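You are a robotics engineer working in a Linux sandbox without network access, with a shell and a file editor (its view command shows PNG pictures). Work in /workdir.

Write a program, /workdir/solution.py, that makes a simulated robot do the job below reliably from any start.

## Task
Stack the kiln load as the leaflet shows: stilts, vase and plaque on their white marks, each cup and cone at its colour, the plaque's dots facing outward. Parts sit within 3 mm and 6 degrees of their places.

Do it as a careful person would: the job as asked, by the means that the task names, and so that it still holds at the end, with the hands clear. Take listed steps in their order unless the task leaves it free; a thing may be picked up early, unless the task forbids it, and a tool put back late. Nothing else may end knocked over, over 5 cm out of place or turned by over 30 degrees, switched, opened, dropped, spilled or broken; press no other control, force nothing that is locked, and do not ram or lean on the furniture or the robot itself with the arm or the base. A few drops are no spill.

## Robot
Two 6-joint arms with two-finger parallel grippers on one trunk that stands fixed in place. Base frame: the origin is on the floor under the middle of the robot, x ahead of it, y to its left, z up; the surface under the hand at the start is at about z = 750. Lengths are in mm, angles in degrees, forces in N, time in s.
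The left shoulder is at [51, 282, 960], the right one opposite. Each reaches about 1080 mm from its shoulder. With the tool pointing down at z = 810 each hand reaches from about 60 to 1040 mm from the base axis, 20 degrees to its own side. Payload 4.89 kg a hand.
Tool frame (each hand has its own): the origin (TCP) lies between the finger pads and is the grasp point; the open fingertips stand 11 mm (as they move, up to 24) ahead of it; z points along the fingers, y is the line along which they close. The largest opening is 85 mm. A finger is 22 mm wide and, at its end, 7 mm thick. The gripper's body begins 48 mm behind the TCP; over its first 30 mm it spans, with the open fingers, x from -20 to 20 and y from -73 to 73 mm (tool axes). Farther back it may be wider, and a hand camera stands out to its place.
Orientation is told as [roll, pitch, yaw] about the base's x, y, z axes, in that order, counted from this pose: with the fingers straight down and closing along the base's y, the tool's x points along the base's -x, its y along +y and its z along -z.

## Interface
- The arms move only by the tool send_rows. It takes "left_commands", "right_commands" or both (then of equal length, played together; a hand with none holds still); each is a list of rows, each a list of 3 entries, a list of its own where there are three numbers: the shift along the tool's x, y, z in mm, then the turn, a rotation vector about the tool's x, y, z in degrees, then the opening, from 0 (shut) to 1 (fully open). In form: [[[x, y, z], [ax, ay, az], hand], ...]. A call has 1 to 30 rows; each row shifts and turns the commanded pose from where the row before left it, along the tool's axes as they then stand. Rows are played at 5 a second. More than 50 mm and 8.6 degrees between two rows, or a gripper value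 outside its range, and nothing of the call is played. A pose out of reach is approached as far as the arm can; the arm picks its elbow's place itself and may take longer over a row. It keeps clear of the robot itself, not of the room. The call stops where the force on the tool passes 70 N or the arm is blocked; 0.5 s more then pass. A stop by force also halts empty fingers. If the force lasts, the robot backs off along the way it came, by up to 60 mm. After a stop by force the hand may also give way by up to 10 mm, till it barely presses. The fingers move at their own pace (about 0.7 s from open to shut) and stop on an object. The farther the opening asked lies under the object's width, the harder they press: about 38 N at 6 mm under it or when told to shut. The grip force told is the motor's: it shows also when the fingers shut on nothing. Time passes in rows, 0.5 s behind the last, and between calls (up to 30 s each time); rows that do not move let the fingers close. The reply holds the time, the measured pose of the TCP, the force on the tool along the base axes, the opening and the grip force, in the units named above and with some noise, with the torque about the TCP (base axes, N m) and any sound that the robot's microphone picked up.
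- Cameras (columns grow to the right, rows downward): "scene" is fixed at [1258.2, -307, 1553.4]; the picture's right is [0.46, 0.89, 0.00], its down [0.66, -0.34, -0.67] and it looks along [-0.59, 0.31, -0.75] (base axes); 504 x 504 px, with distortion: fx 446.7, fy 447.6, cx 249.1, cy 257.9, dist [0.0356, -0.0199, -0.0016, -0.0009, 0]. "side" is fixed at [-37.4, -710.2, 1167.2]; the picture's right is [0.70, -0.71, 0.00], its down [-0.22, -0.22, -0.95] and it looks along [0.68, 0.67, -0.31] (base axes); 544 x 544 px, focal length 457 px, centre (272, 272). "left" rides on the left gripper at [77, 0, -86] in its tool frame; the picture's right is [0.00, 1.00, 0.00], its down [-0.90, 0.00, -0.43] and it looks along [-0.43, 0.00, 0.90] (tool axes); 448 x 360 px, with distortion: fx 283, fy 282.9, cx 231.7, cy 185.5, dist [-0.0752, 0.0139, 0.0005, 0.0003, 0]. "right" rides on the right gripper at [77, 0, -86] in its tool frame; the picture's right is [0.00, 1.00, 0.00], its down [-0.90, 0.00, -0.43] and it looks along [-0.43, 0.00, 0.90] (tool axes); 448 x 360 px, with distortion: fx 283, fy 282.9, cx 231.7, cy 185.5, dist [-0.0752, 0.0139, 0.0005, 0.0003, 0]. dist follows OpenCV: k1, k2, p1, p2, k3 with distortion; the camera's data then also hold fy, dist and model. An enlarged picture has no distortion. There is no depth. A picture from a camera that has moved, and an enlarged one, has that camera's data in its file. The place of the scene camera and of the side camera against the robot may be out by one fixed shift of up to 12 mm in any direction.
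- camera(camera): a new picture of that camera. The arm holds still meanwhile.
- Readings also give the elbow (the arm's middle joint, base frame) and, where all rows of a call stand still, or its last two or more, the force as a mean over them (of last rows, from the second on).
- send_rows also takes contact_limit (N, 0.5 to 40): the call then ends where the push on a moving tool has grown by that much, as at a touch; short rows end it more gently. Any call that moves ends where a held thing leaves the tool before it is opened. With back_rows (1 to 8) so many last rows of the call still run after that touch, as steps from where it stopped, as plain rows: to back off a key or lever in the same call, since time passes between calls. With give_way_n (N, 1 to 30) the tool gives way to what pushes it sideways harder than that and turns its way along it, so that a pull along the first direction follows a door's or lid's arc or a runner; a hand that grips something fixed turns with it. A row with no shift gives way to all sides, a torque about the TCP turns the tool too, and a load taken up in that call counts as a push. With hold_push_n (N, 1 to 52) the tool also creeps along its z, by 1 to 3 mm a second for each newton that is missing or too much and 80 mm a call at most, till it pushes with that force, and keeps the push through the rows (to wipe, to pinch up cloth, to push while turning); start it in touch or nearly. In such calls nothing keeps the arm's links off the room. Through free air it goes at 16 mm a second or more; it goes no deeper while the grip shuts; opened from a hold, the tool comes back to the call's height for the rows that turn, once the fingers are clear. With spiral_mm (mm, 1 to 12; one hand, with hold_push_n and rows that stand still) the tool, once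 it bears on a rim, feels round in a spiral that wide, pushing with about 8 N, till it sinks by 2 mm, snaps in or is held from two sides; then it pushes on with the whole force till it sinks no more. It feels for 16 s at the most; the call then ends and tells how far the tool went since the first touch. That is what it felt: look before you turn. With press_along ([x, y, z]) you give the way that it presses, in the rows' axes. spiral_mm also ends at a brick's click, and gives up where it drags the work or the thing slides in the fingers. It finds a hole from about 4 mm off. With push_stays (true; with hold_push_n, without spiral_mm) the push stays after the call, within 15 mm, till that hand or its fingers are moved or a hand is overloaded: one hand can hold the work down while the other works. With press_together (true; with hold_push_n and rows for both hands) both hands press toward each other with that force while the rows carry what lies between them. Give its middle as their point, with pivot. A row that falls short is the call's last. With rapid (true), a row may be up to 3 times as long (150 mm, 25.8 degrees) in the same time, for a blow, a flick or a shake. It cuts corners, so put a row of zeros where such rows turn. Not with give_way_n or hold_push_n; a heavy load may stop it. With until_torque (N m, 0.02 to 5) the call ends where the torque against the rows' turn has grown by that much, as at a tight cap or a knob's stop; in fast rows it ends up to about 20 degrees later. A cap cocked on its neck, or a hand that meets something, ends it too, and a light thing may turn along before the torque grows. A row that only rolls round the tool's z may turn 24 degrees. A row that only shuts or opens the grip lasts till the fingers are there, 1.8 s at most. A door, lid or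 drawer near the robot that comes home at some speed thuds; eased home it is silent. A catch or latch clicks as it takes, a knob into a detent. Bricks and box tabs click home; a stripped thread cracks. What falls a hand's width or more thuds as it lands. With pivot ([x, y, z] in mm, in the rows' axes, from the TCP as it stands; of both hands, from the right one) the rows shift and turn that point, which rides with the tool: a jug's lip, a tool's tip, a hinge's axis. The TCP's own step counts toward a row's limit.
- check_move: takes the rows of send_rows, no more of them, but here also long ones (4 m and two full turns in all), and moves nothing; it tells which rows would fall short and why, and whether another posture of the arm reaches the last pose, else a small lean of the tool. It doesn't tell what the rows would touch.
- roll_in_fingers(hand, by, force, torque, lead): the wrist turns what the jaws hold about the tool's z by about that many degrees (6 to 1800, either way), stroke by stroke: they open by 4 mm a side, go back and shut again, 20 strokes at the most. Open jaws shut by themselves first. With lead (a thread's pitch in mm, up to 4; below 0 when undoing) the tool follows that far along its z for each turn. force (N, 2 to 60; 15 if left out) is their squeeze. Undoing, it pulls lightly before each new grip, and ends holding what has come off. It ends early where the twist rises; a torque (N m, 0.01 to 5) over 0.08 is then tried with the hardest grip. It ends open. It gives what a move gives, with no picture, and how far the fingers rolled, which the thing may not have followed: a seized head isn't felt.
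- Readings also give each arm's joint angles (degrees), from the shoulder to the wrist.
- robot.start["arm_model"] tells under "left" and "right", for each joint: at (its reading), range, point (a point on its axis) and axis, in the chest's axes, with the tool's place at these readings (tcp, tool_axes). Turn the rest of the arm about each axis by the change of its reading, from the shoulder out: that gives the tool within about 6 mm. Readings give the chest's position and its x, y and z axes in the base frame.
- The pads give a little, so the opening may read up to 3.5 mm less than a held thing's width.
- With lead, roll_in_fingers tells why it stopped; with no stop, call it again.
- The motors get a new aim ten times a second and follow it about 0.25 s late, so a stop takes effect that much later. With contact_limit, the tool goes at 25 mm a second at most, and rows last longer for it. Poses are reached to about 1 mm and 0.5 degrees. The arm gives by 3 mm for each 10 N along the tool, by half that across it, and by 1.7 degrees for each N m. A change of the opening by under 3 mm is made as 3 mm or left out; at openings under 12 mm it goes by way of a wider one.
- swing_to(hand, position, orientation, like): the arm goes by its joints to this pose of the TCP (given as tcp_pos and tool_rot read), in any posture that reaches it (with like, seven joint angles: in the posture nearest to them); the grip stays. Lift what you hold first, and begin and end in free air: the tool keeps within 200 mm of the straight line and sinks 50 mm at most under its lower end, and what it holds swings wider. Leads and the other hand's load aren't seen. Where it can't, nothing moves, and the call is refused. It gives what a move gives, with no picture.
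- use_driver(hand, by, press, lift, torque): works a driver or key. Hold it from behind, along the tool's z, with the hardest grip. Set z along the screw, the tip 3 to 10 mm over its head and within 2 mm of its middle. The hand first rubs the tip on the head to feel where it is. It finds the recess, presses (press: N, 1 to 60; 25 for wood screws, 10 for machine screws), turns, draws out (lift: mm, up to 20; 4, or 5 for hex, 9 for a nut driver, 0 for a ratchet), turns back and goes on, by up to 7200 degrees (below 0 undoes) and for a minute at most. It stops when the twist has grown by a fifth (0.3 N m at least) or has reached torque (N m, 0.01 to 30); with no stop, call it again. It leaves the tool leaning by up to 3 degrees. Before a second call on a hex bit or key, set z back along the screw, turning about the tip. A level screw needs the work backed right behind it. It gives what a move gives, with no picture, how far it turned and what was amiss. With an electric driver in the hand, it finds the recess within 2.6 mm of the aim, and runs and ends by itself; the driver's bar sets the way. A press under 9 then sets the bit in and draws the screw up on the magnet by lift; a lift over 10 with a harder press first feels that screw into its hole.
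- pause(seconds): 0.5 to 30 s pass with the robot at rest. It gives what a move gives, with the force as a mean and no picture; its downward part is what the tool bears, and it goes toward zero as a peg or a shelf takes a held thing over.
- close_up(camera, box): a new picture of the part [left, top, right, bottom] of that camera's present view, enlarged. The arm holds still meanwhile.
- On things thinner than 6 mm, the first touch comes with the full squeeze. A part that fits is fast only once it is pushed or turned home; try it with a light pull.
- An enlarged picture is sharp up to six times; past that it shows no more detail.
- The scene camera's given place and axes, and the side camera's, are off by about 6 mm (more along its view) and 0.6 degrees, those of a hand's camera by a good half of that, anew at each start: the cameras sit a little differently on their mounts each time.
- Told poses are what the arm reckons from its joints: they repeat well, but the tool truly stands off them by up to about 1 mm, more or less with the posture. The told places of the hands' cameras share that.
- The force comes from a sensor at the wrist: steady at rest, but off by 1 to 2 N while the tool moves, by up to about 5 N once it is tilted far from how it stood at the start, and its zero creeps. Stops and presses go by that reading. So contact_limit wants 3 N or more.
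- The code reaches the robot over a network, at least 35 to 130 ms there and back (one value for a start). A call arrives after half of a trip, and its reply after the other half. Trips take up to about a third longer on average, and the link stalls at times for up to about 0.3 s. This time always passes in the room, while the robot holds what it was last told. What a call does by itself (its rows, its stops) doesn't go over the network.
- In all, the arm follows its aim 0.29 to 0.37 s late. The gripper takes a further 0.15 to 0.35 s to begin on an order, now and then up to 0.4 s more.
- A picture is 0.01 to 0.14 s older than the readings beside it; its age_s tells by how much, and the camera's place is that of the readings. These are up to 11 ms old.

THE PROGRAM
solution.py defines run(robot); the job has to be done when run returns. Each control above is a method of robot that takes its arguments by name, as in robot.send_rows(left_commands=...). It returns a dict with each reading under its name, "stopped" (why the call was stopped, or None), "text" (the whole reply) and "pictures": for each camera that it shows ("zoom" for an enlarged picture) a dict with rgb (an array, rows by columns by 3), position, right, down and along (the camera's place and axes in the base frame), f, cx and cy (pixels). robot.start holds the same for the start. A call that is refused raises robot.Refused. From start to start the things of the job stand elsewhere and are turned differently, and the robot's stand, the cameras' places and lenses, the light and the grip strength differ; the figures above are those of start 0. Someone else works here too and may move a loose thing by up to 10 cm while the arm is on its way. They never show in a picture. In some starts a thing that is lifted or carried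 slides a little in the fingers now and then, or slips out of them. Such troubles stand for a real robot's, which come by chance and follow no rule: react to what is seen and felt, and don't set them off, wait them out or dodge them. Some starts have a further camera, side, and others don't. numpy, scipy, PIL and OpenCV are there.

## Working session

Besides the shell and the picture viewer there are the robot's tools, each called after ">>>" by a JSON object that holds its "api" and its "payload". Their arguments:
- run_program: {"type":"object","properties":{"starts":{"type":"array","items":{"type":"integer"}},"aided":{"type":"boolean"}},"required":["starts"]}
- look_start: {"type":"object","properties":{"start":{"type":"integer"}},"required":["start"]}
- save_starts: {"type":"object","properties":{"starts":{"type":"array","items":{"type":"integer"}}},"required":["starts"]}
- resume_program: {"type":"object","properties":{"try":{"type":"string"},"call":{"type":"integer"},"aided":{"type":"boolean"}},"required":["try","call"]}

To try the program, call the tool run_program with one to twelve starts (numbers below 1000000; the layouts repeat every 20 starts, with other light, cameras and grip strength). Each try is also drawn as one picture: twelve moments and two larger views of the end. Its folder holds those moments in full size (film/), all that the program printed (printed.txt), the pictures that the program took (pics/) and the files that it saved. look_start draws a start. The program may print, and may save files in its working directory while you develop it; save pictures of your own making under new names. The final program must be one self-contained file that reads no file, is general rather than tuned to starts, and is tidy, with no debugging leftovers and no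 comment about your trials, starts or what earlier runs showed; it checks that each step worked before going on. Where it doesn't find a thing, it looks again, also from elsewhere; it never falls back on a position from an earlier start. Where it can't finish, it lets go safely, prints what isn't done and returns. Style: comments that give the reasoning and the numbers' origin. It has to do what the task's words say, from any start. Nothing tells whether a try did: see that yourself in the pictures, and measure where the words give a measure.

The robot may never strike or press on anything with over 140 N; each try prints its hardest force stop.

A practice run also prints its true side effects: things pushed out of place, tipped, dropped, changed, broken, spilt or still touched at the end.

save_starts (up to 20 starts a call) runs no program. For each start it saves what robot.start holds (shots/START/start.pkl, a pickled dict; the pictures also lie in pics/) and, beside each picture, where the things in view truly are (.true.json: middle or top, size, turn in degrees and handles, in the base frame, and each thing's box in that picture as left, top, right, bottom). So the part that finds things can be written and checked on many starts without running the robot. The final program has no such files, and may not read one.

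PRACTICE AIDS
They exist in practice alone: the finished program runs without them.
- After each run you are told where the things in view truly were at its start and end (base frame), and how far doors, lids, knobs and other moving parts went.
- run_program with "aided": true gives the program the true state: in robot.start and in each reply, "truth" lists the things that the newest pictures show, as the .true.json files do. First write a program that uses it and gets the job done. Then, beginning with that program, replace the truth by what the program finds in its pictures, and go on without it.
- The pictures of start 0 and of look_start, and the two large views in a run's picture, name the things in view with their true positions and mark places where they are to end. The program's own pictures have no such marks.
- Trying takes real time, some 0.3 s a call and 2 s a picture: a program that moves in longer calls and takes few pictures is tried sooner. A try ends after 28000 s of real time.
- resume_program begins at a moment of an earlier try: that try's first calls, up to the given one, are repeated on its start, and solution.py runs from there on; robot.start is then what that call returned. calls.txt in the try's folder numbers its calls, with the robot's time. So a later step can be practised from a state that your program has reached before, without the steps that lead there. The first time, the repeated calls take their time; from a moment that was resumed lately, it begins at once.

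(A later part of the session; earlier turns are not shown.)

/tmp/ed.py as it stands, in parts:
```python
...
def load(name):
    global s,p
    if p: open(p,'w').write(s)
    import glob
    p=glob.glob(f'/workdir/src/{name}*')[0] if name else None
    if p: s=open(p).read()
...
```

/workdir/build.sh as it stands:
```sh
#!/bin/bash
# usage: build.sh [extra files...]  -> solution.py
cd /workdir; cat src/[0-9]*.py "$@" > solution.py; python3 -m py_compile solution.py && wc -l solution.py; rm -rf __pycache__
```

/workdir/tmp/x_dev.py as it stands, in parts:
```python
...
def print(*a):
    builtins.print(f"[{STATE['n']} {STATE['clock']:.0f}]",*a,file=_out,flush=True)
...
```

```bash
cd /workdir && python3 - <<'EOF'
from PIL import Image, ImageDraw
import json, numpy as np, cv2
# top view of the work area from the scene camera, to see the light
W=Image.new('RGB',(10*136,10*100))
for i in range(100):
    n=300+i; d=f'/workdir/shots/{n}/pics/000_scene'
    c=json.load(open(d+'.json')); im=np.array(Image.open(d+'.png').convert('RGB'))
    X,Y=np.meshgrid(np.linspace(350,950,100),np.linspace(550,-500,136),indexing='ij')
    P=np.dstack([X,Y,np.full_like(X,755)])-c['position']
    z=P@c['along']; u=c['cx']+c['f']*(P@c['right'])/z; v=c['cy']+c['f']*(P@c['down'])/z
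    t=Image.fromarray(cv2.remap(im,np.float32(u),np.float32(v),cv2.INTER_LINEAR)); ImageDraw.Draw(t).text((2,2),str(n),fill=(0,255,255))
    W.paste(t,(136*(i%10),100*(i//10)))
W.save('/workdir/tmp/o.png')
EOF
```

```text
(no output)
```

View /workdir/tmp/o.png

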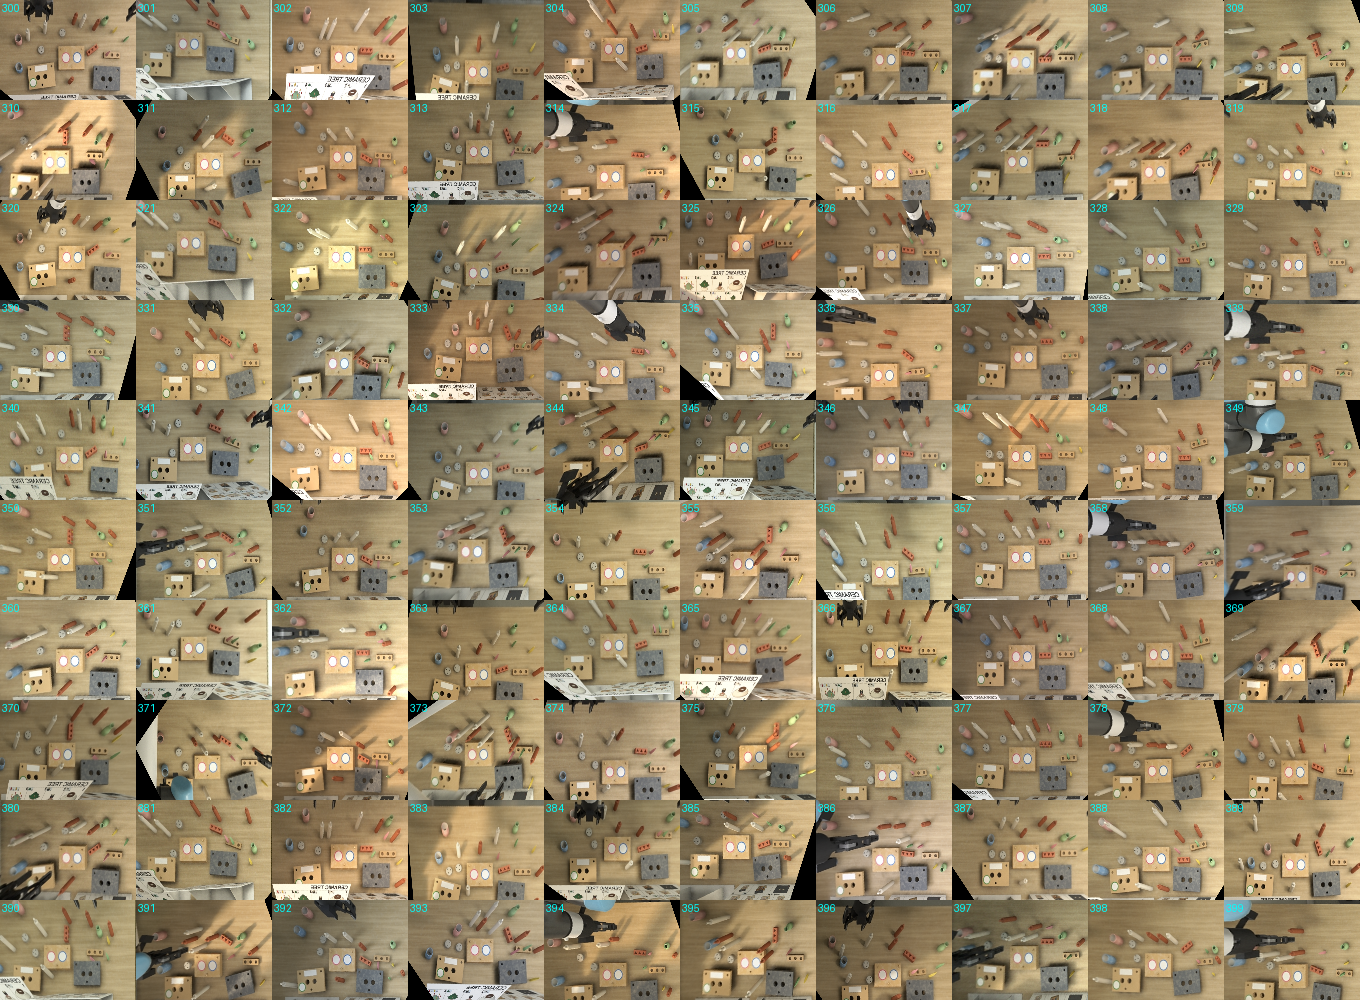

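```bash
cd /workdir && cp solution.py tmp/final_033.py && rm -rf src_v8 && cp -r src src_v8 && ./build.sh tmp/x_dev.py
```

```text
2083 solution.py
```

>>> {"api": "run_program", "payload": {"starts": [218,310,322,342,369,375,383,323,325,307,311,362], "aided": true}}

```text
start 218: the program ran to its end; ended at 795 s after 422 calls; force stops 0; side effects: none; picture: runs/039_start218/film.png
truly, at the start (base frame, mm): tall kiln prop middle [851.0, 371.0, 801.0], turned -153.0 degrees; tall kiln prop middle [605.0, -126.0, 801.0], turned -33.0 degrees; tall kiln prop middle [590.0, 142.0, 801.0], turned 32.0 degrees; short kiln prop middle [600.0, -49.0, 793.0], turned 35.0 degrees; short kiln prop middle [593.0, 26.0, 793.0], turned 14.0 degrees; short kiln prop middle [721.0, -465.0, 793.0], turned -1.0 degrees; kiln stilt middle [708.0, 171.0, 759.0], turned 157.0 degrees; unfired pink cup middle [604.0, 312.0, 773.0], turned 140.0 degrees; kiln stilt middle [622.0, 209.0, 759.0], turned 79.0 degrees; unfired blue cup middle [722.0, 364.0, 773.0], turned 107.0 degrees; kiln shelf middle [842.0, 231.0, 776.0], turned -89.0 degrees; kiln cover middle [850.0, -226.0, 776.0], turned -96.0 degrees; unfired green vase middle [655.0, -437.0, 776.0], turned -68.0 degrees; cone plaque middle [635.0, -215.0, 758.0], turned -124.0 degrees; yellow witness cone middle [799.0, -426.0, 777.0], turned 119.0 degrees; pink witness cone middle [730.0, -312.0, 781.0], turned -95.0 degrees
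truly, at the end (base frame, mm): tall kiln prop middle [700.0, -80.0, 820.0], turned -138.0 degrees; tall kiln prop middle [802.0, 0.0, 820.0], turned -2.0 degrees; tall kiln prop middle [700.0, 80.0, 820.0], turned 32.0 degrees; short kiln prop middle [802.0, 0.0, 907.0], turned 51.0 degrees; short kiln prop middle [700.0, 80.0, 907.0], turned 30.0 degrees; short kiln prop middle [701.0, -80.0, 907.0], turned 58.0 degrees; kiln stilt middle [750.0, 43.0, 779.0], turned 150.0 degrees; unfired pink cup middle [750.0, 43.0, 811.0], turned 124.0 degrees; kiln stilt middle [750.0, -43.0, 779.0], turned 150.0 degrees; unfired blue cup middle [750.0, -43.0, 811.0], turned 77.0 degrees; kiln shelf middle [751.0, 0.0, 859.0], turned -90.0 degrees; kiln cover middle [751.0, 0.0, 938.0], turned -90.0 degrees; unfired green vase middle [783.0, 68.0, 890.0], turned -68.0 degrees; cone plaque middle [704.0, -1.0, 872.0], turned -90.0 degrees; yellow witness cone middle [701.0, 27.0, 897.0], turned 150.0 degrees; pink witness cone middle [701.0, -3.0, 897.0], turned 149.0 degrees
placed 17

start 310: the program ran to its end; ended at 1109 s after 581 calls; force stops 0; side effects: none; picture: runs/039_start310/film.png
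truly, at the start (base frame, mm): tall kiln prop middle [552.0, 203.0, 801.0], turned -147.0 degrees; tall kiln prop middle [805.0, 152.0, 801.0], turned 129.0 degrees; tall kiln prop middle [640.0, 452.0, 801.0], turned 57.0 degrees; short kiln prop middle [555.0, -318.0, 793.0], turned 5.0 degrees; short kiln prop middle [477.0, 11.0, 793.0], turned -84.0 degrees; short kiln prop middle [498.0, -157.0, 793.0], turned 144.0 degrees; kiln stilt middle [669.0, 274.0, 759.0], turned 87.0 degrees; unfired pink cup middle [409.0, 388.0, 773.0], turned -22.0 degrees; kiln stilt middle [577.0, 354.0, 759.0], turned 98.0 degrees; unfired blue cup middle [760.0, 557.0, 773.0], turned 80.0 degrees; kiln shelf middle [832.0, 324.0, 776.0], turned -86.0 degrees; kiln cover middle [805.0, -135.0, 776.0], turned -90.0 degrees; unfired green vase middle [559.0, -227.0, 776.0], turned -63.0 degrees; cone plaque middle [557.0, 32.0, 758.0], turned 2.0 degrees; yellow witness cone middle [611.0, -298.0, 777.0], turned -166.0 degrees; pink witness cone middle [713.0, -170.0, 754.0], turned -141.0 degrees
truly, at the end (base frame, mm): tall kiln prop middle [650.0, 179.0, 820.0], turned -161.0 degrees; tall kiln prop middle [752.0, 100.0, 820.0], turned 129.0 degrees; tall kiln prop middle [650.0, 19.0, 820.0], turned 57.0 degrees; short kiln prop middle [555.0, -318.0, 793.0], turned 5.0 degrees; short kiln prop middle [477.0, 11.0, 793.0], turned -84.0 degrees; short kiln prop middle [498.0, -157.0, 793.0], turned 144.0 degrees; kiln stilt middle [700.0, 143.0, 779.0], turned 30.0 degrees; unfired pink cup middle [700.0, 142.0, 811.0], turned -53.0 degrees; kiln stilt middle [700.0, 56.0, 779.0], turned 30.0 degrees; unfired blue cup middle [700.0, 57.0, 811.0], turned 20.0 degrees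; kiln shelf middle [700.0, 99.0, 859.0], turned -90.0 degrees; kiln cover middle [805.0, -135.0, 776.0], turned -90.0 degrees; unfired green vase middle [733.0, 167.0, 890.0], turned -18.0 degrees; cone plaque middle [654.0, 99.0, 872.0], turned -89.0 degrees; yellow witness cone middle [654.0, 129.0, 897.0], turned -86.0 degrees; pink witness cone middle [713.0, -170.0, 754.0], turned -141.0 degrees
placed 11

start 322: the program ran to its end; ended at 743 s after 401 calls; force stops 0; side effects: none; picture: runs/039_start322/film.png
truly, at the start (base frame, mm): tall kiln prop middle [569.0, 116.0, 801.0], turned 17.0 degrees; tall kiln prop middle [515.0, -98.0, 801.0], turned -136.0 degrees; tall kiln prop middle [569.0, 171.0, 801.0], turned -147.0 degrees; short kiln prop middle [592.0, -370.0, 793.0], turned 161.0 degrees; short kiln prop middle [536.0, -253.0, 793.0], turned 126.0 degrees; short kiln prop middle [863.0, -407.0, 793.0], turned 68.0 degrees; kiln stilt middle [661.0, 197.0, 759.0], turned -53.0 degrees; unfired pink cup middle [465.0, 290.0, 773.0], turned 156.0 degrees; kiln stilt middle [631.0, 327.0, 759.0], turned -76.0 degrees; unfired blue cup middle [639.0, 411.0, 773.0], turned -180.0 degrees; kiln shelf middle [829.0, 274.0, 776.0], turned -95.0 degrees; kiln cover middle [816.0, -236.0, 776.0], turned -89.0 degrees; unfired green vase middle [497.0, -334.0, 776.0], turned -64.0 degrees; cone plaque middle [650.0, -173.0, 758.0], turned -90.0 degrees; yellow witness cone middle [736.0, -413.0, 777.0], turned -133.0 degrees; pink witness cone middle [584.0, -315.0, 777.0], turned -118.0 degrees
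truly, at the end (base frame, mm): tall kiln prop middle [752.0, 0.0, 820.0], turned 77.0 degrees; tall kiln prop middle [650.0, -79.0, 820.0], turned -135.0 degrees; tall kiln prop middle [651.0, 80.0, 820.0], turned -163.0 degrees; short kiln prop middle [650.0, 80.0, 907.0], turned -154.0 degrees; short kiln prop middle [752.0, 0.0, 907.0], turned 141.0 degrees; short kiln prop middle [651.0, -80.0, 907.0], turned 113.0 degrees; kiln stilt middle [701.0, 43.0, 779.0], turned -90.0 degrees; unfired pink cup middle [700.0, 43.0, 811.0], turned 141.0 degrees; kiln stilt middle [701.0, -43.0, 779.0], turned -90.0 degrees; unfired blue cup middle [701.0, -43.0, 811.0], turned 165.0 degrees; kiln shelf middle [701.0, 0.0, 859.0], turned -90.0 degrees; kiln cover middle [700.0, 0.0, 938.0], turned -90.0 degrees; unfired green vase middle [732.0, 68.0, 890.0], turned -33.0 degrees; cone plaque middle [654.0, 0.0, 872.0], turned -89.0 degrees; yellow witness cone middle [654.0, 30.0, 897.0], turned -91.0 degrees; pink witness cone middle [651.0, 1.0, 897.0], turned 32.0 degrees
placed 17

start 342: the program ran to its end; ended at 725 s after 399 calls; force stops 0; side effects: none; picture: runs/039_start342/film.png
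truly, at the start (base frame, mm): tall kiln prop middle [569.0, 116.0, 801.0], turned 17.0 degrees; tall kiln prop middle [515.0, -98.0, 801.0], turned -136.0 degrees; tall kiln prop middle [569.0, 171.0, 801.0], turned -147.0 degrees; short kiln prop middle [592.0, -370.0, 793.0], turned 161.0 degrees; short kiln prop middle [536.0, -253.0, 793.0], turned 126.0 degrees; short kiln prop middle [863.0, -407.0, 793.0], turned 68.0 degrees; kiln stilt middle [661.0, 197.0, 759.0], turned -53.0 degrees; unfired pink cup middle [465.0, 290.0, 773.0], turned 156.0 degrees; kiln stilt middle [631.0, 327.0, 759.0], turned -76.0 degrees; unfired blue cup middle [639.0, 411.0, 773.0], turned -180.0 degrees; kiln shelf middle [829.0, 274.0, 776.0], turned -95.0 degrees; kiln cover middle [816.0, -236.0, 776.0], turned -89.0 degrees; unfired green vase middle [497.0, -334.0, 776.0], turned -64.0 degrees; cone plaque middle [650.0, -173.0, 758.0], turned -90.0 degrees; yellow witness cone middle [736.0, -413.0, 777.0], turned -133.0 degrees; pink witness cone middle [584.0, -315.0, 777.0], turned -118.0 degrees
truly, at the end (base frame, mm): tall kiln prop middle [752.0, -1.0, 820.0], turned 77.0 degrees; tall kiln prop middle [650.0, -80.0, 820.0], turned -135.0 degrees; tall kiln prop middle [650.0, 80.0, 820.0], turned -162.0 degrees; short kiln prop middle [651.0, 80.0, 907.0], turned -139.0 degrees; short kiln prop middle [753.0, -1.0, 907.0], turned 141.0 degrees; short kiln prop middle [650.0, -80.0, 907.0], turned 114.0 degrees; kiln stilt middle [700.0, 42.0, 779.0], turned -90.0 degrees; unfired pink cup middle [700.0, 43.0, 811.0], turned 141.0 degrees; kiln stilt middle [700.0, -44.0, 779.0], turned -90.0 degrees; unfired blue cup middle [699.0, -43.0, 811.0], turned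 180.0 degrees; kiln shelf middle [700.0, 0.0, 859.0], turned -90.0 degrees; kiln cover middle [700.0, 0.0, 938.0], turned -90.0 degrees; unfired green vase middle [732.0, 68.0, 890.0], turned -34.0 degrees; cone plaque middle [654.0, -1.0, 872.0], turned -89.0 degrees; yellow witness cone middle [654.0, 29.0, 897.0], turned -90.0 degrees; pink witness cone middle [651.0, 1.0, 897.0], turned 32.0 degrees
placed 17

start 369: the program ran to its end; ended at 734 s after 398 calls; force stops 0; side effects: none; picture: runs/039_start369/film.png
truly, at the start (base frame, mm): tall kiln prop middle [757.0, 407.0, 801.0], turned -107.0 degrees; tall kiln prop middle [893.0, 29.0, 801.0], turned 22.0 degrees; tall kiln prop middle [524.0, 304.0, 801.0], turned -143.0 degrees; short kiln prop middle [780.0, -444.0, 793.0], turned 103.0 degrees; short kiln prop middle [559.0, -193.0, 793.0], turned -41.0 degrees; short kiln prop middle [615.0, -14.0, 793.0], turned 66.0 degrees; kiln stilt middle [738.0, 153.0, 759.0], turned -25.0 degrees; unfired pink cup middle [660.0, 212.0, 773.0], turned -177.0 degrees; kiln stilt middle [748.0, 246.0, 759.0], turned -101.0 degrees; unfired blue cup middle [741.0, 336.0, 773.0], turned 59.0 degrees; kiln shelf middle [874.0, 271.0, 776.0], turned -85.0 degrees; kiln cover middle [866.0, -231.0, 776.0], turned -94.0 degrees; unfired green vase middle [620.0, -407.0, 776.0], turned -166.0 degrees; cone plaque middle [642.0, -178.0, 758.0], turned 157.0 degrees; yellow witness cone middle [869.0, -401.0, 777.0], turned 151.0 degrees; pink witness cone middle [660.0, -277.0, 777.0], turned -3.0 degrees
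truly, at the end (base frame, mm): tall kiln prop middle [700.0, -80.0, 820.0], turned -108.0 degrees; tall kiln prop middle [802.0, 1.0, 820.0], turned 37.0 degrees; tall kiln prop middle [700.0, 80.0, 820.0], turned -158.0 degrees; short kiln prop middle [700.0, -80.0, 907.0], turned 148.0 degrees; short kiln prop middle [700.0, 80.0, 907.0], turned 18.0 degrees; short kiln prop middle [802.0, 1.0, 907.0], turned 84.0 degrees; kiln stilt middle [750.0, 43.0, 779.0], turned -90.0 degrees; unfired pink cup middle [750.0, 43.0, 811.0], turned 168.0 degrees; kiln stilt middle [750.0, -43.0, 779.0], turned 150.0 degrees; unfired blue cup middle [751.0, -43.0, 811.0], turned -2.0 degrees; kiln shelf middle [750.0, 0.0, 859.0], turned -90.0 degrees; kiln cover middle [750.0, 0.0, 938.0], turned -90.0 degrees; unfired green vase middle [782.0, 68.0, 890.0], turned -121.0 degrees; cone plaque middle [704.0, -1.0, 872.0], turned -89.0 degrees; yellow witness cone middle [701.0, 28.0, 897.0], turned 149.0 degrees; pink witness cone middle [701.0, 1.0, 897.0], turned 31.0 degrees
placed 17

start 375: the program ran to its end; ended at 849 s after 448 calls; force stops 0; side effects: none; picture: runs/039_start375/film.png
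truly, at the start (base frame, mm): tall kiln prop middle [813.0, -64.0, 801.0], turned -103.0 degrees; tall kiln prop middle [433.0, 195.0, 801.0], turned -38.0 degrees; tall kiln prop middle [572.0, 108.0, 801.0], turned -37.0 degrees; short kiln prop middle [650.0, -144.0, 793.0], turned 111.0 degrees; short kiln prop middle [597.0, -121.0, 793.0], turned -177.0 degrees; short kiln prop middle [543.0, 171.0, 793.0], turned -119.0 degrees; kiln stilt middle [684.0, 163.0, 759.0], turned 152.0 degrees; unfired pink cup middle [418.0, 393.0, 773.0], turned -40.0 degrees; kiln stilt middle [668.0, 264.0, 759.0], turned 64.0 degrees; unfired blue cup middle [582.0, 281.0, 773.0], turned -129.0 degrees; kiln shelf middle [807.0, 242.0, 776.0], turned -87.0 degrees; kiln cover middle [810.0, -226.0, 776.0], turned -87.0 degrees; unfired green vase middle [487.0, -293.0, 776.0], turned 132.0 degrees; cone plaque middle [542.0, -179.0, 758.0], turned -178.0 degrees; yellow witness cone middle [787.0, -420.0, 777.0], turned -10.0 degrees; pink witness cone middle [632.0, -295.0, 777.0], turned 58.0 degrees
truly, at the end (base frame, mm): tall kiln prop middle [752.0, 0.0, 820.0], turned -119.0 degrees; tall kiln prop middle [651.0, -80.0, 820.0], turned -8.0 degrees; tall kiln prop middle [651.0, 80.0, 820.0], turned -37.0 degrees; short kiln prop middle [753.0, 0.0, 907.0], turned -9.0 degrees; short kiln prop middle [651.0, -81.0, 907.0], turned -147.0 degrees; short kiln prop middle [650.0, 80.0, 907.0], turned -115.0 degrees; kiln stilt middle [701.0, 43.0, 779.0], turned 149.0 degrees; unfired pink cup middle [701.0, 43.0, 811.0], turned -71.0 degrees; kiln stilt middle [700.0, -43.0, 779.0], turned 30.0 degrees; unfired blue cup middle [700.0, -43.0, 811.0], turned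 -159.0 degrees; kiln shelf middle [701.0, 0.0, 859.0], turned -90.0 degrees; kiln cover middle [700.0, -1.0, 938.0], turned -90.0 degrees; unfired green vase middle [733.0, 69.0, 890.0], turned 161.0 degrees; cone plaque middle [655.0, 0.0, 872.0], turned -90.0 degrees; yellow witness cone middle [652.0, 33.0, 897.0], turned 29.0 degrees; pink witness cone middle [652.0, -3.0, 897.0], turned 150.0 degrees
placed 17

start 383: the program ran to its end; ended at 932 s after 462 calls; force stops 0; side effects: none; picture: runs/039_start383/film.png
truly, at the start (base frame, mm): tall kiln prop middle [593.0, -125.0, 801.0], turned -42.0 degrees; tall kiln prop middle [907.0, 90.0, 801.0], turned 47.0 degrees; tall kiln prop middle [674.0, 159.0, 801.0], turned -119.0 degrees; short kiln prop middle [653.0, -2.0, 793.0], turned -146.0 degrees; short kiln prop middle [972.0, -409.0, 793.0], turned -64.0 degrees; short kiln prop middle [792.0, -449.0, 793.0], turned 134.0 degrees; kiln stilt middle [754.0, 163.0, 759.0], turned 92.0 degrees; unfired pink cup middle [536.0, 262.0, 773.0], turned -18.0 degrees; kiln stilt middle [772.0, 236.0, 759.0], turned 10.0 degrees; unfired blue cup middle [704.0, 309.0, 773.0], turned -168.0 degrees; kiln shelf middle [914.0, 255.0, 776.0], turned -76.0 degrees; kiln cover middle [918.0, -236.0, 776.0], turned -86.0 degrees; unfired green vase middle [527.0, -274.0, 776.0], turned 9.0 degrees; cone plaque middle [765.0, -191.0, 758.0], turned 75.0 degrees; yellow witness cone middle [655.0, -413.0, 777.0], turned -130.0 degrees; pink witness cone middle [694.0, -139.0, 777.0], turned -9.0 degrees
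truly, at the end (base frame, mm): tall kiln prop middle [750.0, -80.0, 820.0], turned -42.0 degrees; tall kiln prop middle [853.0, 0.0, 820.0], turned 47.0 degrees; tall kiln prop middle [750.0, 80.0, 820.0], turned -118.0 degrees; short kiln prop middle [852.0, 0.0, 907.0], turned -161.0 degrees; short kiln prop middle [750.0, -80.0, 907.0], turned -19.0 degrees; short kiln prop middle [751.0, 80.0, 907.0], turned -152.0 degrees; kiln stilt middle [800.0, 43.0, 779.0], turned 30.0 degrees; unfired pink cup middle [800.0, 43.0, 811.0], turned -33.0 degrees; kiln stilt middle [800.0, -43.0, 779.0], turned 30.0 degrees; unfired blue cup middle [800.0, -43.0, 811.0], turned 163.0 degrees; kiln shelf middle [800.0, 0.0, 859.0], turned -90.0 degrees; kiln cover middle [799.0, -1.0, 938.0], turned -90.0 degrees; unfired green vase middle [833.0, 67.0, 890.0], turned 39.0 degrees; cone plaque middle [755.0, -1.0, 872.0], turned -90.0 degrees; yellow witness cone middle [755.0, 29.0, 897.0], turned -90.0 degrees; pink witness cone middle [752.0, 2.0, 897.0], turned 30.0 degrees
placed 17

start 323: the program ran to its end; ended at 913 s after 478 calls; force stops 0; side effects: none; picture: runs/039_start323/film.png
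truly, at the start (base frame, mm): tall kiln prop middle [593.0, -125.0, 801.0], turned -42.0 degrees; tall kiln prop middle [907.0, 90.0, 801.0], turned 47.0 degrees; tall kiln prop middle [674.0, 159.0, 801.0], turned -119.0 degrees; short kiln prop middle [653.0, -2.0, 793.0], turned -146.0 degrees; short kiln prop middle [972.0, -409.0, 793.0], turned -64.0 degrees; short kiln prop middle [792.0, -449.0, 793.0], turned 134.0 degrees; kiln stilt middle [754.0, 163.0, 759.0], turned 92.0 degrees; unfired pink cup middle [536.0, 262.0, 773.0], turned -18.0 degrees; kiln stilt middle [772.0, 236.0, 759.0], turned 10.0 degrees; unfired blue cup middle [704.0, 309.0, 773.0], turned -168.0 degrees; kiln shelf middle [914.0, 255.0, 776.0], turned -76.0 degrees; kiln cover middle [918.0, -236.0, 776.0], turned -86.0 degrees; unfired green vase middle [527.0, -274.0, 776.0], turned 9.0 degrees; cone plaque middle [765.0, -191.0, 758.0], turned 75.0 degrees; yellow witness cone middle [655.0, -413.0, 777.0], turned -130.0 degrees; pink witness cone middle [694.0, -139.0, 777.0], turned -9.0 degrees
truly, at the end (base frame, mm): tall kiln prop middle [751.0, -80.0, 820.0], turned -42.0 degrees; tall kiln prop middle [852.0, 0.0, 820.0], turned 47.0 degrees; tall kiln prop middle [750.0, 81.0, 820.0], turned -118.0 degrees; short kiln prop middle [852.0, 0.0, 907.0], turned -165.0 degrees; short kiln prop middle [750.0, -81.0, 907.0], turned -19.0 degrees; short kiln prop middle [750.0, 80.0, 907.0], turned -152.0 degrees; kiln stilt middle [800.0, 43.0, 779.0], turned 30.0 degrees; unfired pink cup middle [800.0, 43.0, 811.0], turned -33.0 degrees; kiln stilt middle [800.0, -43.0, 779.0], turned 30.0 degrees; unfired blue cup middle [799.0, -43.0, 811.0], turned 162.0 degrees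; kiln shelf middle [801.0, 0.0, 859.0], turned -90.0 degrees; kiln cover middle [800.0, 0.0, 938.0], turned -90.0 degrees; unfired green vase middle [833.0, 68.0, 890.0], turned 35.0 degrees; cone plaque middle [754.0, 1.0, 872.0], turned -90.0 degrees; yellow witness cone middle [754.0, 31.0, 897.0], turned -90.0 degrees; pink witness cone middle [751.0, 3.0, 897.0], turned 30.0 degrees
placed 17

start 325: the program ran to its end; ended at 752 s after 400 calls; force stops 0; side effects: none; picture: runs/039_start325/film.png
truly, at the start (base frame, mm): tall kiln prop middle [538.0, -83.0, 801.0], turned -144.0 degrees; tall kiln prop middle [739.0, 485.0, 801.0], turned 7.0 degrees; tall kiln prop middle [542.0, 99.0, 801.0], turned -4.0 degrees; short kiln prop middle [474.0, 123.0, 793.0], turned -95.0 degrees; short kiln prop middle [715.0, -299.0, 793.0], turned -2.0 degrees; short kiln prop middle [345.0, -7.0, 793.0], turned -2.0 degrees; kiln stilt middle [455.0, 201.0, 759.0], turned -156.0 degrees; unfired pink cup middle [492.0, 342.0, 773.0], turned 152.0 degrees; kiln stilt middle [610.0, 408.0, 759.0], turned 58.0 degrees; unfired blue cup middle [508.0, 502.0, 773.0], turned 42.0 degrees; kiln shelf middle [765.0, 329.0, 776.0], turned -89.0 degrees; kiln cover middle [770.0, -141.0, 776.0], turned -95.0 degrees; unfired green vase middle [539.0, -252.0, 776.0], turned -90.0 degrees; cone plaque middle [632.0, -107.0, 758.0], turned -107.0 degrees; yellow witness cone middle [586.0, -341.0, 777.0], turned -129.0 degrees; pink witness cone middle [465.0, -56.0, 777.0], turned -146.0 degrees
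truly, at the end (base frame, mm): tall kiln prop middle [600.0, 180.0, 820.0], turned -130.0 degrees; tall kiln prop middle [601.0, 19.0, 820.0], turned 5.0 degrees; tall kiln prop middle [702.0, 100.0, 820.0], turned 11.0 degrees; short kiln prop middle [702.0, 100.0, 907.0], turned -95.0 degrees; short kiln prop middle [600.0, 20.0, 907.0], turned 43.0 degrees; short kiln prop middle [601.0, 180.0, 907.0], turned 27.0 degrees; kiln stilt middle [650.0, 143.0, 779.0], turned 150.0 degrees; unfired pink cup middle [651.0, 142.0, 811.0], turned 137.0 degrees; kiln stilt middle [651.0, 57.0, 779.0], turned 30.0 degrees; unfired blue cup middle [650.0, 57.0, 811.0], turned 11.0 degrees; kiln shelf middle [650.0, 99.0, 859.0], turned -90.0 degrees; kiln cover middle [650.0, 99.0, 938.0], turned -90.0 degrees; unfired green vase middle [683.0, 167.0, 890.0], turned -60.0 degrees; cone plaque middle [604.0, 99.0, 872.0], turned -90.0 degrees; yellow witness cone middle [604.0, 129.0, 897.0], turned -90.0 degrees; pink witness cone middle [605.0, 98.0, 897.0], turned -90.0 degrees
placed 17

start 307: the program ran to its end; ended at 877 s after 465 calls; force stops 0; side effects: none; picture: runs/039_start307/film.png
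truly, at the start (base frame, mm): tall kiln prop middle [855.0, 33.0, 801.0], turned -148.0 degrees; tall kiln prop middle [515.0, 91.0, 801.0], turned 53.0 degrees; tall kiln prop middle [513.0, 183.0, 801.0], turned -166.0 degrees; short kiln prop middle [530.0, -183.0, 793.0], turned -148.0 degrees; short kiln prop middle [569.0, 26.0, 793.0], turned 45.0 degrees; short kiln prop middle [503.0, -116.0, 793.0], turned 53.0 degrees; kiln stilt middle [686.0, 174.0, 759.0], turned 54.0 degrees; unfired pink cup middle [446.0, 419.0, 773.0], turned -34.0 degrees; kiln stilt middle [680.0, 256.0, 759.0], turned 157.0 degrees; unfired blue cup middle [601.0, 270.0, 773.0], turned 10.0 degrees; kiln shelf middle [805.0, 232.0, 776.0], turned -90.0 degrees; kiln cover middle [824.0, -235.0, 776.0], turned -90.0 degrees; unfired green vase middle [590.0, -290.0, 776.0], turned -154.0 degrees; cone plaque middle [688.0, -176.0, 758.0], turned -91.0 degrees; yellow witness cone middle [660.0, -447.0, 777.0], turned -8.0 degrees; pink witness cone middle [640.0, -208.0, 777.0], turned 32.0 degrees
truly, at the end (base frame, mm): tall kiln prop middle [752.0, 0.0, 820.0], turned -133.0 degrees; tall kiln prop middle [651.0, 80.0, 820.0], turned 53.0 degrees; tall kiln prop middle [651.0, -80.0, 820.0], turned -137.0 degrees; short kiln prop middle [650.0, -80.0, 907.0], turned -119.0 degrees; short kiln prop middle [752.0, 0.0, 907.0], turned 45.0 degrees; short kiln prop middle [650.0, 80.0, 907.0], turned 37.0 degrees; kiln stilt middle [701.0, 43.0, 779.0], turned 30.0 degrees; unfired pink cup middle [701.0, 42.0, 811.0], turned -65.0 degrees; kiln stilt middle [700.0, -43.0, 779.0], turned 150.0 degrees; unfired blue cup middle [700.0, -43.0, 811.0], turned -20.0 degrees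; kiln shelf middle [700.0, -1.0, 859.0], turned -90.0 degrees; kiln cover middle [700.0, -1.0, 938.0], turned -90.0 degrees; unfired green vase middle [733.0, 68.0, 890.0], turned -64.0 degrees; cone plaque middle [654.0, -1.0, 872.0], turned -89.0 degrees; yellow witness cone middle [650.0, 30.0, 897.0], turned 30.0 degrees; pink witness cone middle [651.0, -3.0, 897.0], turned 153.0 degrees
placed 17

start 311: the program ran to its end; ended at 806 s after 446 calls; force stops 0; side effects: none; picture: runs/039_start311/film.png
truly, at the start (base frame, mm): tall kiln prop middle [633.0, 35.0, 801.0], turned 103.0 degrees; tall kiln prop middle [529.0, 71.0, 801.0], turned 123.0 degrees; tall kiln prop middle [892.0, 17.0, 801.0], turned -22.0 degrees; short kiln prop middle [589.0, 107.0, 793.0], turned 36.0 degrees; short kiln prop middle [573.0, -63.0, 793.0], turned -58.0 degrees; short kiln prop middle [652.0, -376.0, 793.0], turned 80.0 degrees; kiln stilt middle [754.0, 168.0, 759.0], turned 84.0 degrees; unfired pink cup middle [568.0, 365.0, 773.0], turned -108.0 degrees; kiln stilt middle [663.0, 221.0, 759.0], turned 117.0 degrees; unfired blue cup middle [763.0, 329.0, 773.0], turned 25.0 degrees; kiln shelf middle [883.0, 218.0, 776.0], turned -90.0 degrees; kiln cover middle [860.0, -263.0, 776.0], turned -103.0 degrees; unfired green vase middle [570.0, -278.0, 776.0], turned 161.0 degrees; cone plaque middle [596.0, -144.0, 758.0], turned -61.0 degrees; yellow witness cone middle [846.0, -434.0, 777.0], turned 22.0 degrees; pink witness cone middle [692.0, -195.0, 777.0], turned 82.0 degrees
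truly, at the end (base frame, mm): tall kiln prop middle [701.0, 80.0, 820.0], turned 103.0 degrees; tall kiln prop middle [701.0, -80.0, 820.0], turned 109.0 degrees; tall kiln prop middle [802.0, 1.0, 820.0], turned -7.0 degrees; short kiln prop middle [700.0, 79.0, 907.0], turned 7.0 degrees; short kiln prop middle [802.0, 0.0, 907.0], turned -47.0 degrees; short kiln prop middle [701.0, -81.0, 907.0], turned 140.0 degrees; kiln stilt middle [750.0, 42.0, 779.0], turned 30.0 degrees; unfired pink cup middle [750.0, 43.0, 811.0], turned -123.0 degrees; kiln stilt middle [750.0, -44.0, 779.0], turned 151.0 degrees; unfired blue cup middle [751.0, -43.0, 811.0], turned -4.0 degrees; kiln shelf middle [751.0, 0.0, 859.0], turned -90.0 degrees; kiln cover middle [750.0, -1.0, 938.0], turned -89.0 degrees; unfired green vase middle [782.0, 68.0, 890.0], turned -169.0 degrees; cone plaque middle [705.0, -1.0, 872.0], turned -91.0 degrees; yellow witness cone middle [702.0, 31.0, 897.0], turned 29.0 degrees; pink witness cone middle [702.0, -3.0, 897.0], turned 149.0 degrees
placed 17

start 362: the program ran to its end; ended at 949 s after 529 calls; force stops 0; side effects: none; picture: runs/039_start362/film.png
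truly, at the start (base frame, mm): tall kiln prop middle [569.0, 116.0, 801.0], turned 17.0 degrees; tall kiln prop middle [515.0, -98.0, 801.0], turned -136.0 degrees; tall kiln prop middle [569.0, 171.0, 801.0], turned -147.0 degrees; short kiln prop middle [592.0, -370.0, 793.0], turned 161.0 degrees; short kiln prop middle [536.0, -253.0, 793.0], turned 126.0 degrees; short kiln prop middle [863.0, -407.0, 793.0], turned 68.0 degrees; kiln stilt middle [661.0, 197.0, 759.0], turned -53.0 degrees; unfired pink cup middle [465.0, 290.0, 773.0], turned 156.0 degrees; kiln stilt middle [631.0, 327.0, 759.0], turned -76.0 degrees; unfired blue cup middle [639.0, 411.0, 773.0], turned -180.0 degrees; kiln shelf middle [829.0, 274.0, 776.0], turned -95.0 degrees; kiln cover middle [816.0, -236.0, 776.0], turned -89.0 degrees; unfired green vase middle [497.0, -334.0, 776.0], turned -64.0 degrees; cone plaque middle [650.0, -173.0, 758.0], turned -90.0 degrees; yellow witness cone middle [736.0, -413.0, 777.0], turned -133.0 degrees; pink witness cone middle [584.0, -315.0, 777.0], turned -118.0 degrees
truly, at the end (base frame, mm): tall kiln prop middle [753.0, -1.0, 820.0], turned 77.0 degrees; tall kiln prop middle [650.0, -80.0, 820.0], turned -136.0 degrees; tall kiln prop middle [650.0, 80.0, 820.0], turned -162.0 degrees; short kiln prop middle [651.0, 80.0, 907.0], turned -139.0 degrees; short kiln prop middle [752.0, 0.0, 907.0], turned 141.0 degrees; short kiln prop middle [651.0, -81.0, 907.0], turned 113.0 degrees; kiln stilt middle [700.0, 43.0, 779.0], turned -90.0 degrees; unfired pink cup middle [699.0, 43.0, 811.0], turned 141.0 degrees; kiln stilt middle [700.0, -43.0, 779.0], turned 30.0 degrees; unfired blue cup middle [700.0, -44.0, 811.0], turned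 165.0 degrees; kiln shelf middle [700.0, 0.0, 859.0], turned -90.0 degrees; kiln cover middle [700.0, 0.0, 938.0], turned -90.0 degrees; unfired green vase middle [732.0, 67.0, 890.0], turned -34.0 degrees; cone plaque middle [655.0, 0.0, 872.0], turned -90.0 degrees; yellow witness cone middle [655.0, 30.0, 897.0], turned -91.0 degrees; pink witness cone middle [652.0, 2.0, 897.0], turned 29.0 degrees
placed 17
```

```bash
cd /workdir; python3 tmp/sum.py 039 125 | grep -v "REPLY\|in hand q=0.[6-9]\|NOTE rival" | cut -c1-200
```

```text
== 039_start218 [422 795] cpu 71.946081084 worst shelf 1.1mm, pink wit 1deg OK
   yellow cone | [288 552] rests off 2.4 spin 0.5 [-2.2 -0.8]
== 039_start307 [465 877] cpu 97.61614565599999 worst yellow 2.2mm, pink wit 3deg OK
    | [58 131] NOTE studied plaque q=0.85 like 0.22 middle [ 687.6 -176. 758.8] lean 180
   stilt | [61 151] measured stilt q=0.04 moved [ -7.6 4.9 0. 0. 0. -30.4]
   stilt | [61 151] TROUBLE Looking again, because the stilt is not where it was.
   stilt | [93 206] NOTE studied stilt q=0.88 like 0.85 middle [624.9 180.8 758.8] lean 0
   pink cone | [338 658] down touched True off [0.9 0.5 6.9 0. 0.3 0.2] force [0.7 1.1 0.5]
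   green cone | [365 701] rests off 2.1 spin 0.1 [-0.2 -2.1]
== 039_start310 [581 1109] cpu 110.919855599 worst short 369.1mm, pink wit 90deg BAD(5) short:369mm/0 short:207mm/0 short:260mm/0 cover:304mm/0 pink wit:310mm/90
    | [58 126] NOTE studied pink cone q=0.89 like 0.09 middle [ 711.6 -170.2 756.9] lean 90
   yellow cone | [288 566] down touched True off [-0.4 -0.6 6.6 0.1 -0.1 0. ] force [-0.4 0. 0.1]
   yellow cone | [298 580] TROUBLE Looking again, because the pink cone was not found.
   yellow cone | [330 630] inspected yellow cone q=0.92 off 0.4 spin 3.6 [-0.2 -0.4]
   yellow cone | [337 649] NOTE studied pink cone q=0.39 like 0.14 middle [695.9 75.8 858.1] lean 168
   yellow cone | [337 649] TROUBLE Looking again, because the pink cone was not found.
   yellow cone | [375 720] NOTE studied pink cone q=0.37 like 0.14 middle [701.6 66.8 859.6] lean 21
   yellow cone | [381 736] NOTE studied pink cone q=0.14 like 0.00 middle [203. 253.8 762.3] lean 72
   yellow cone | [381 736] TROUBLE Looking again, because the pink cone was not found.
   yellow cone | [418 799] NOTE studied pink cone q=0.63 like 0.08 middle [ 711.6 -170.7 758.2] lean 92
   yellow cone | [425 820] NOTE studied pink cone q=0.54 like 0.16 middle [646.7 97.1 856.1] lean 19
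   yellow cone | [425 820] TROUBLE Looking again, because the pink cone was not found.
   yellow cone | [463 888] NOTE studied pink cone q=0.41 like 0.01 middle [712.7 70.8 865. ] lean 15
   yellow cone | [463 888] TROUBLE Looking again, because the pink cone was not found.
   yellow cone | [498 952] NOTE fell short [-25.2 -35.8 -0.8 0.1 -0. -34.3] [ 169.1 289.7 1017.8]
   yellow cone | [498 952] TROUBLE Looking again, because the left arm fell short of a pose.
   yellow cone | [535 1011] NOTE studied pink cone q=0.89 like 0.08 middle [ 711.4 -170.3 757.4] lean 90
   yellow cone | [542 1032] NOTE studied pink cone q=0.59 like 0.12 middle [646.9 100.8 856.7] lean 20
   yellow cone | [542 1032] TROUBLE Looking again, because the pink cone was not found.
   yellow cone | [580 1102] NOTE studied pink cone q=0.46 like 0.11 middle [705.1 66.6 856.8] lean 18
   yellow cone | [580 1102] TROUBLE Looking again, because the pink cone was not found.
== 039_start311 [446 806] cpu 74.870963089 worst pink wit 1.6mm, stilt 1deg OK
   tall prop | [160 292] gripped q=0.49 opening 28.1 force [-0.4 -0.3 0.3] moved [-0.2 0.1 0. 0. 0. 0. ]
   tall prop | [178 325] gripped q=0.50 opening 28.1 force [-0.4 -1.3 1.7] moved [-0.2 -0. 0. 0. 0. 0. ]
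   short prop | [366 666] TROUBLE Looking again, because the right arm was stopped: stopped in row 5 (right hand): the held thing left the to
   short prop | [405 730] NOTE studied short prop q=0.83 like 1.00 middle [ 652.3 -368.6 792.8] lean 0
== 039_start322 [401 743] cpu 66.176595021 worst tall 1.1mm, pink wit 2deg OK
== 039_start323 [478 913] cpu 83.445836135 worst tall 1.1mm, tall 0deg OK
   pink cone | [297 570] down touched True off [ 0.6 0.1 6.3 -0. -0.2 0.3] force [ 0.3 -0.1 -0.2]
   green cone | [330 631] inspected plaque q=0.85 off 2.0 spin 2.2 [-0.5 -2. ]
   short prop | [363 695] TROUBLE Looking again, because the left arm was stopped: stopped in row 6 (left hand): the held thing left the tool
   short prop | [401 759] NOTE studied short prop q=0.87 like 1.00 middle [648.5 -10.2 793.2] lean 0
== 039_start325 [400 752] cpu 67.04442765499999 worst pink wit 2.1mm, tall 0deg OK
   pink cone | [300 559] rests off 2.0 spin 0.1 [ 0.4 -1.9]
== 039_start342 [399 725] cpu 67.417671464 worst short 1.4mm, pink wit 2deg OK
   tall prop | [145 271] gripped q=0.44 opening 27.6 force [0.2 0.3 0.2] moved [0.9 0.3 0. 0. 0. 0. ]
   green cone | [314 577] down touched True off [ 0.2 -1.7 0.2 0.6 0.3 0.4] force [-0.3 0.4 2.2]
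== 039_start362 [529 949] cpu 90.526004754 worst tall 1.5mm, yellow 1deg OK
   stilt | [79 145] TROUBLE Looking again, because the left arm was stopped: stopped in row 14 (left hand): the held thing left the tool
   stilt | [111 194] inspected stilt q=0.61 off 3.4 spin 1.1 [0.4 3.4]
   stilt | [118 214] NOTE studied stilt q=0.75 like 0.41 middle [689.5 2.4 785.7] lean 18
   stilt | [138 248] measured stilt q=0.22 moved [-0.8 -6. 2. 0. 0.7 2.3]
   stilt | [138 248] TROUBLE Looking again, because the stilt is not where it was.
   stilt | [176 312] NOTE studied stilt q=0.83 like 0.37 middle [688. -3.4 779.1] lean 0
   pink cone | [406 730] rests off 1.9 spin 1.6 [ 0.9 -1.6]
== 039_start369 [398 734] cpu 68.373754741 worst tall 1.1mm, plaque 1deg OK
== 039_start375 [448 849] cpu 76.280515476 worst pink wit 1.5mm, stilt 1deg OK
   short prop | [350 668] TROUBLE Looking again, because the left arm was stopped: stopped in row 5 (left hand): the held thing left the tool
   short prop | [389 736] NOTE studied short prop q=0.88 like 1.00 middle [544.3 172.6 792.7] lean 0
== 039_start383 [462 932] cpu 109.745719219 worst cover 1.5mm, tall 0deg OK
    | [57 123] NOTE studied blue cup q=0.91 like 0.84 middle [703.2 309.9 773. ] lean 0
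    | [64 151] NOTE studied tall prop q=0.34 like 0.42 middle [1027.9 -89.4 768.4] lean 85
    | [70 167] NOTE studied tall prop q=0.30 like 0.35 middle [1037.6 -396. 759.8] lean 87
   stilt | [92 211] measured stilt q=0.02 moved [ 3.4 4.1 0. 0. 0. 47.3]
   stilt | [92 211] TROUBLE Looking again, because the stilt is not where it was.
   stilt | [130 283] NOTE studied tall prop q=0.74 like 0.43 middle [906. 90.2 800.5] lean 0
   stilt | [136 304] NOTE studied stilt q=0.81 like 0.79 middle [745. 142.5 759.2] lean 0
```

```bash
cd /workdir/tmp && cat s.py | head -20; python3 - <<'EOF'
from PIL import Image
import glob
def g(run,ns): return [f'/workdir/runs/{run}/pics/{n:03d}_zoom.png' for n in ns]
import os
def last(run,n,k=3):
    fs=sorted(glob.glob(f'/workdir/runs/{run}/pics/*_zoom.png'),key=lambda f:int(f.split('/')[-1][:-9]))
    return [f for f in fs if int(f.split('/')[-1][:-9])<=n+1][-k:]
fs=sorted(glob.glob('/workdir/runs/039_start310/pics/*_zoom.png'),key=lambda f:int(f.split('/')[-1][:-9]))
fs=[fs[9]]+last('039_start310',58)+[fs[3]]+last('039_start307',58)[-1:]+last('039_start383',130)[:1]+[sorted(glob.glob('/workdir/runs/039_start383/pics/*_zoom.png'),key=lambda f:int(f.split('/')[-1][:-9]))[3]]
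print(fs)
W=Image.new('RGB',(360*4,290*2))
for i,f in enumerate(fs): W.paste(Image.open(f).resize((360,290)),(360*(i%4),290*(i//4)))
W.save('o.png')
EOF
```

```text
# usage: s.py run n... : raw views
from dev import *
V,c=loadlog(sys.argv[1]); ims=[]
for n in map(int,sys.argv[2:]):
    v=min(V,key=lambda v:abs(v.e['n']-n)); im=np.uint8(v.rgb[:,:,::-1]).copy(); cv2.putText(im,f"{v.e['n']} {v.tag}",(5,20),0,0.6,(0,0,255),2); ims.append(im)
pack(ims,'/workdir/tmp/o.png')
['/workdir/runs/039_start310/pics/026_zoom.png', '/workdir/runs/039_start310/pics/053_zoom.png', '/workdir/runs/039_start310/pics/055_zoom.png', '/workdir/runs/039_start310/pics/058_zoom.png', '/workdir/runs/039_start310/pics/011_zoom.png', '/workdir/runs/039_start307/pics/058_zoom.png', '/workdir/runs/039_start383/pics/125_zoom.png', '/workdir/runs/039_start383/pics/011_zoom.png']
```

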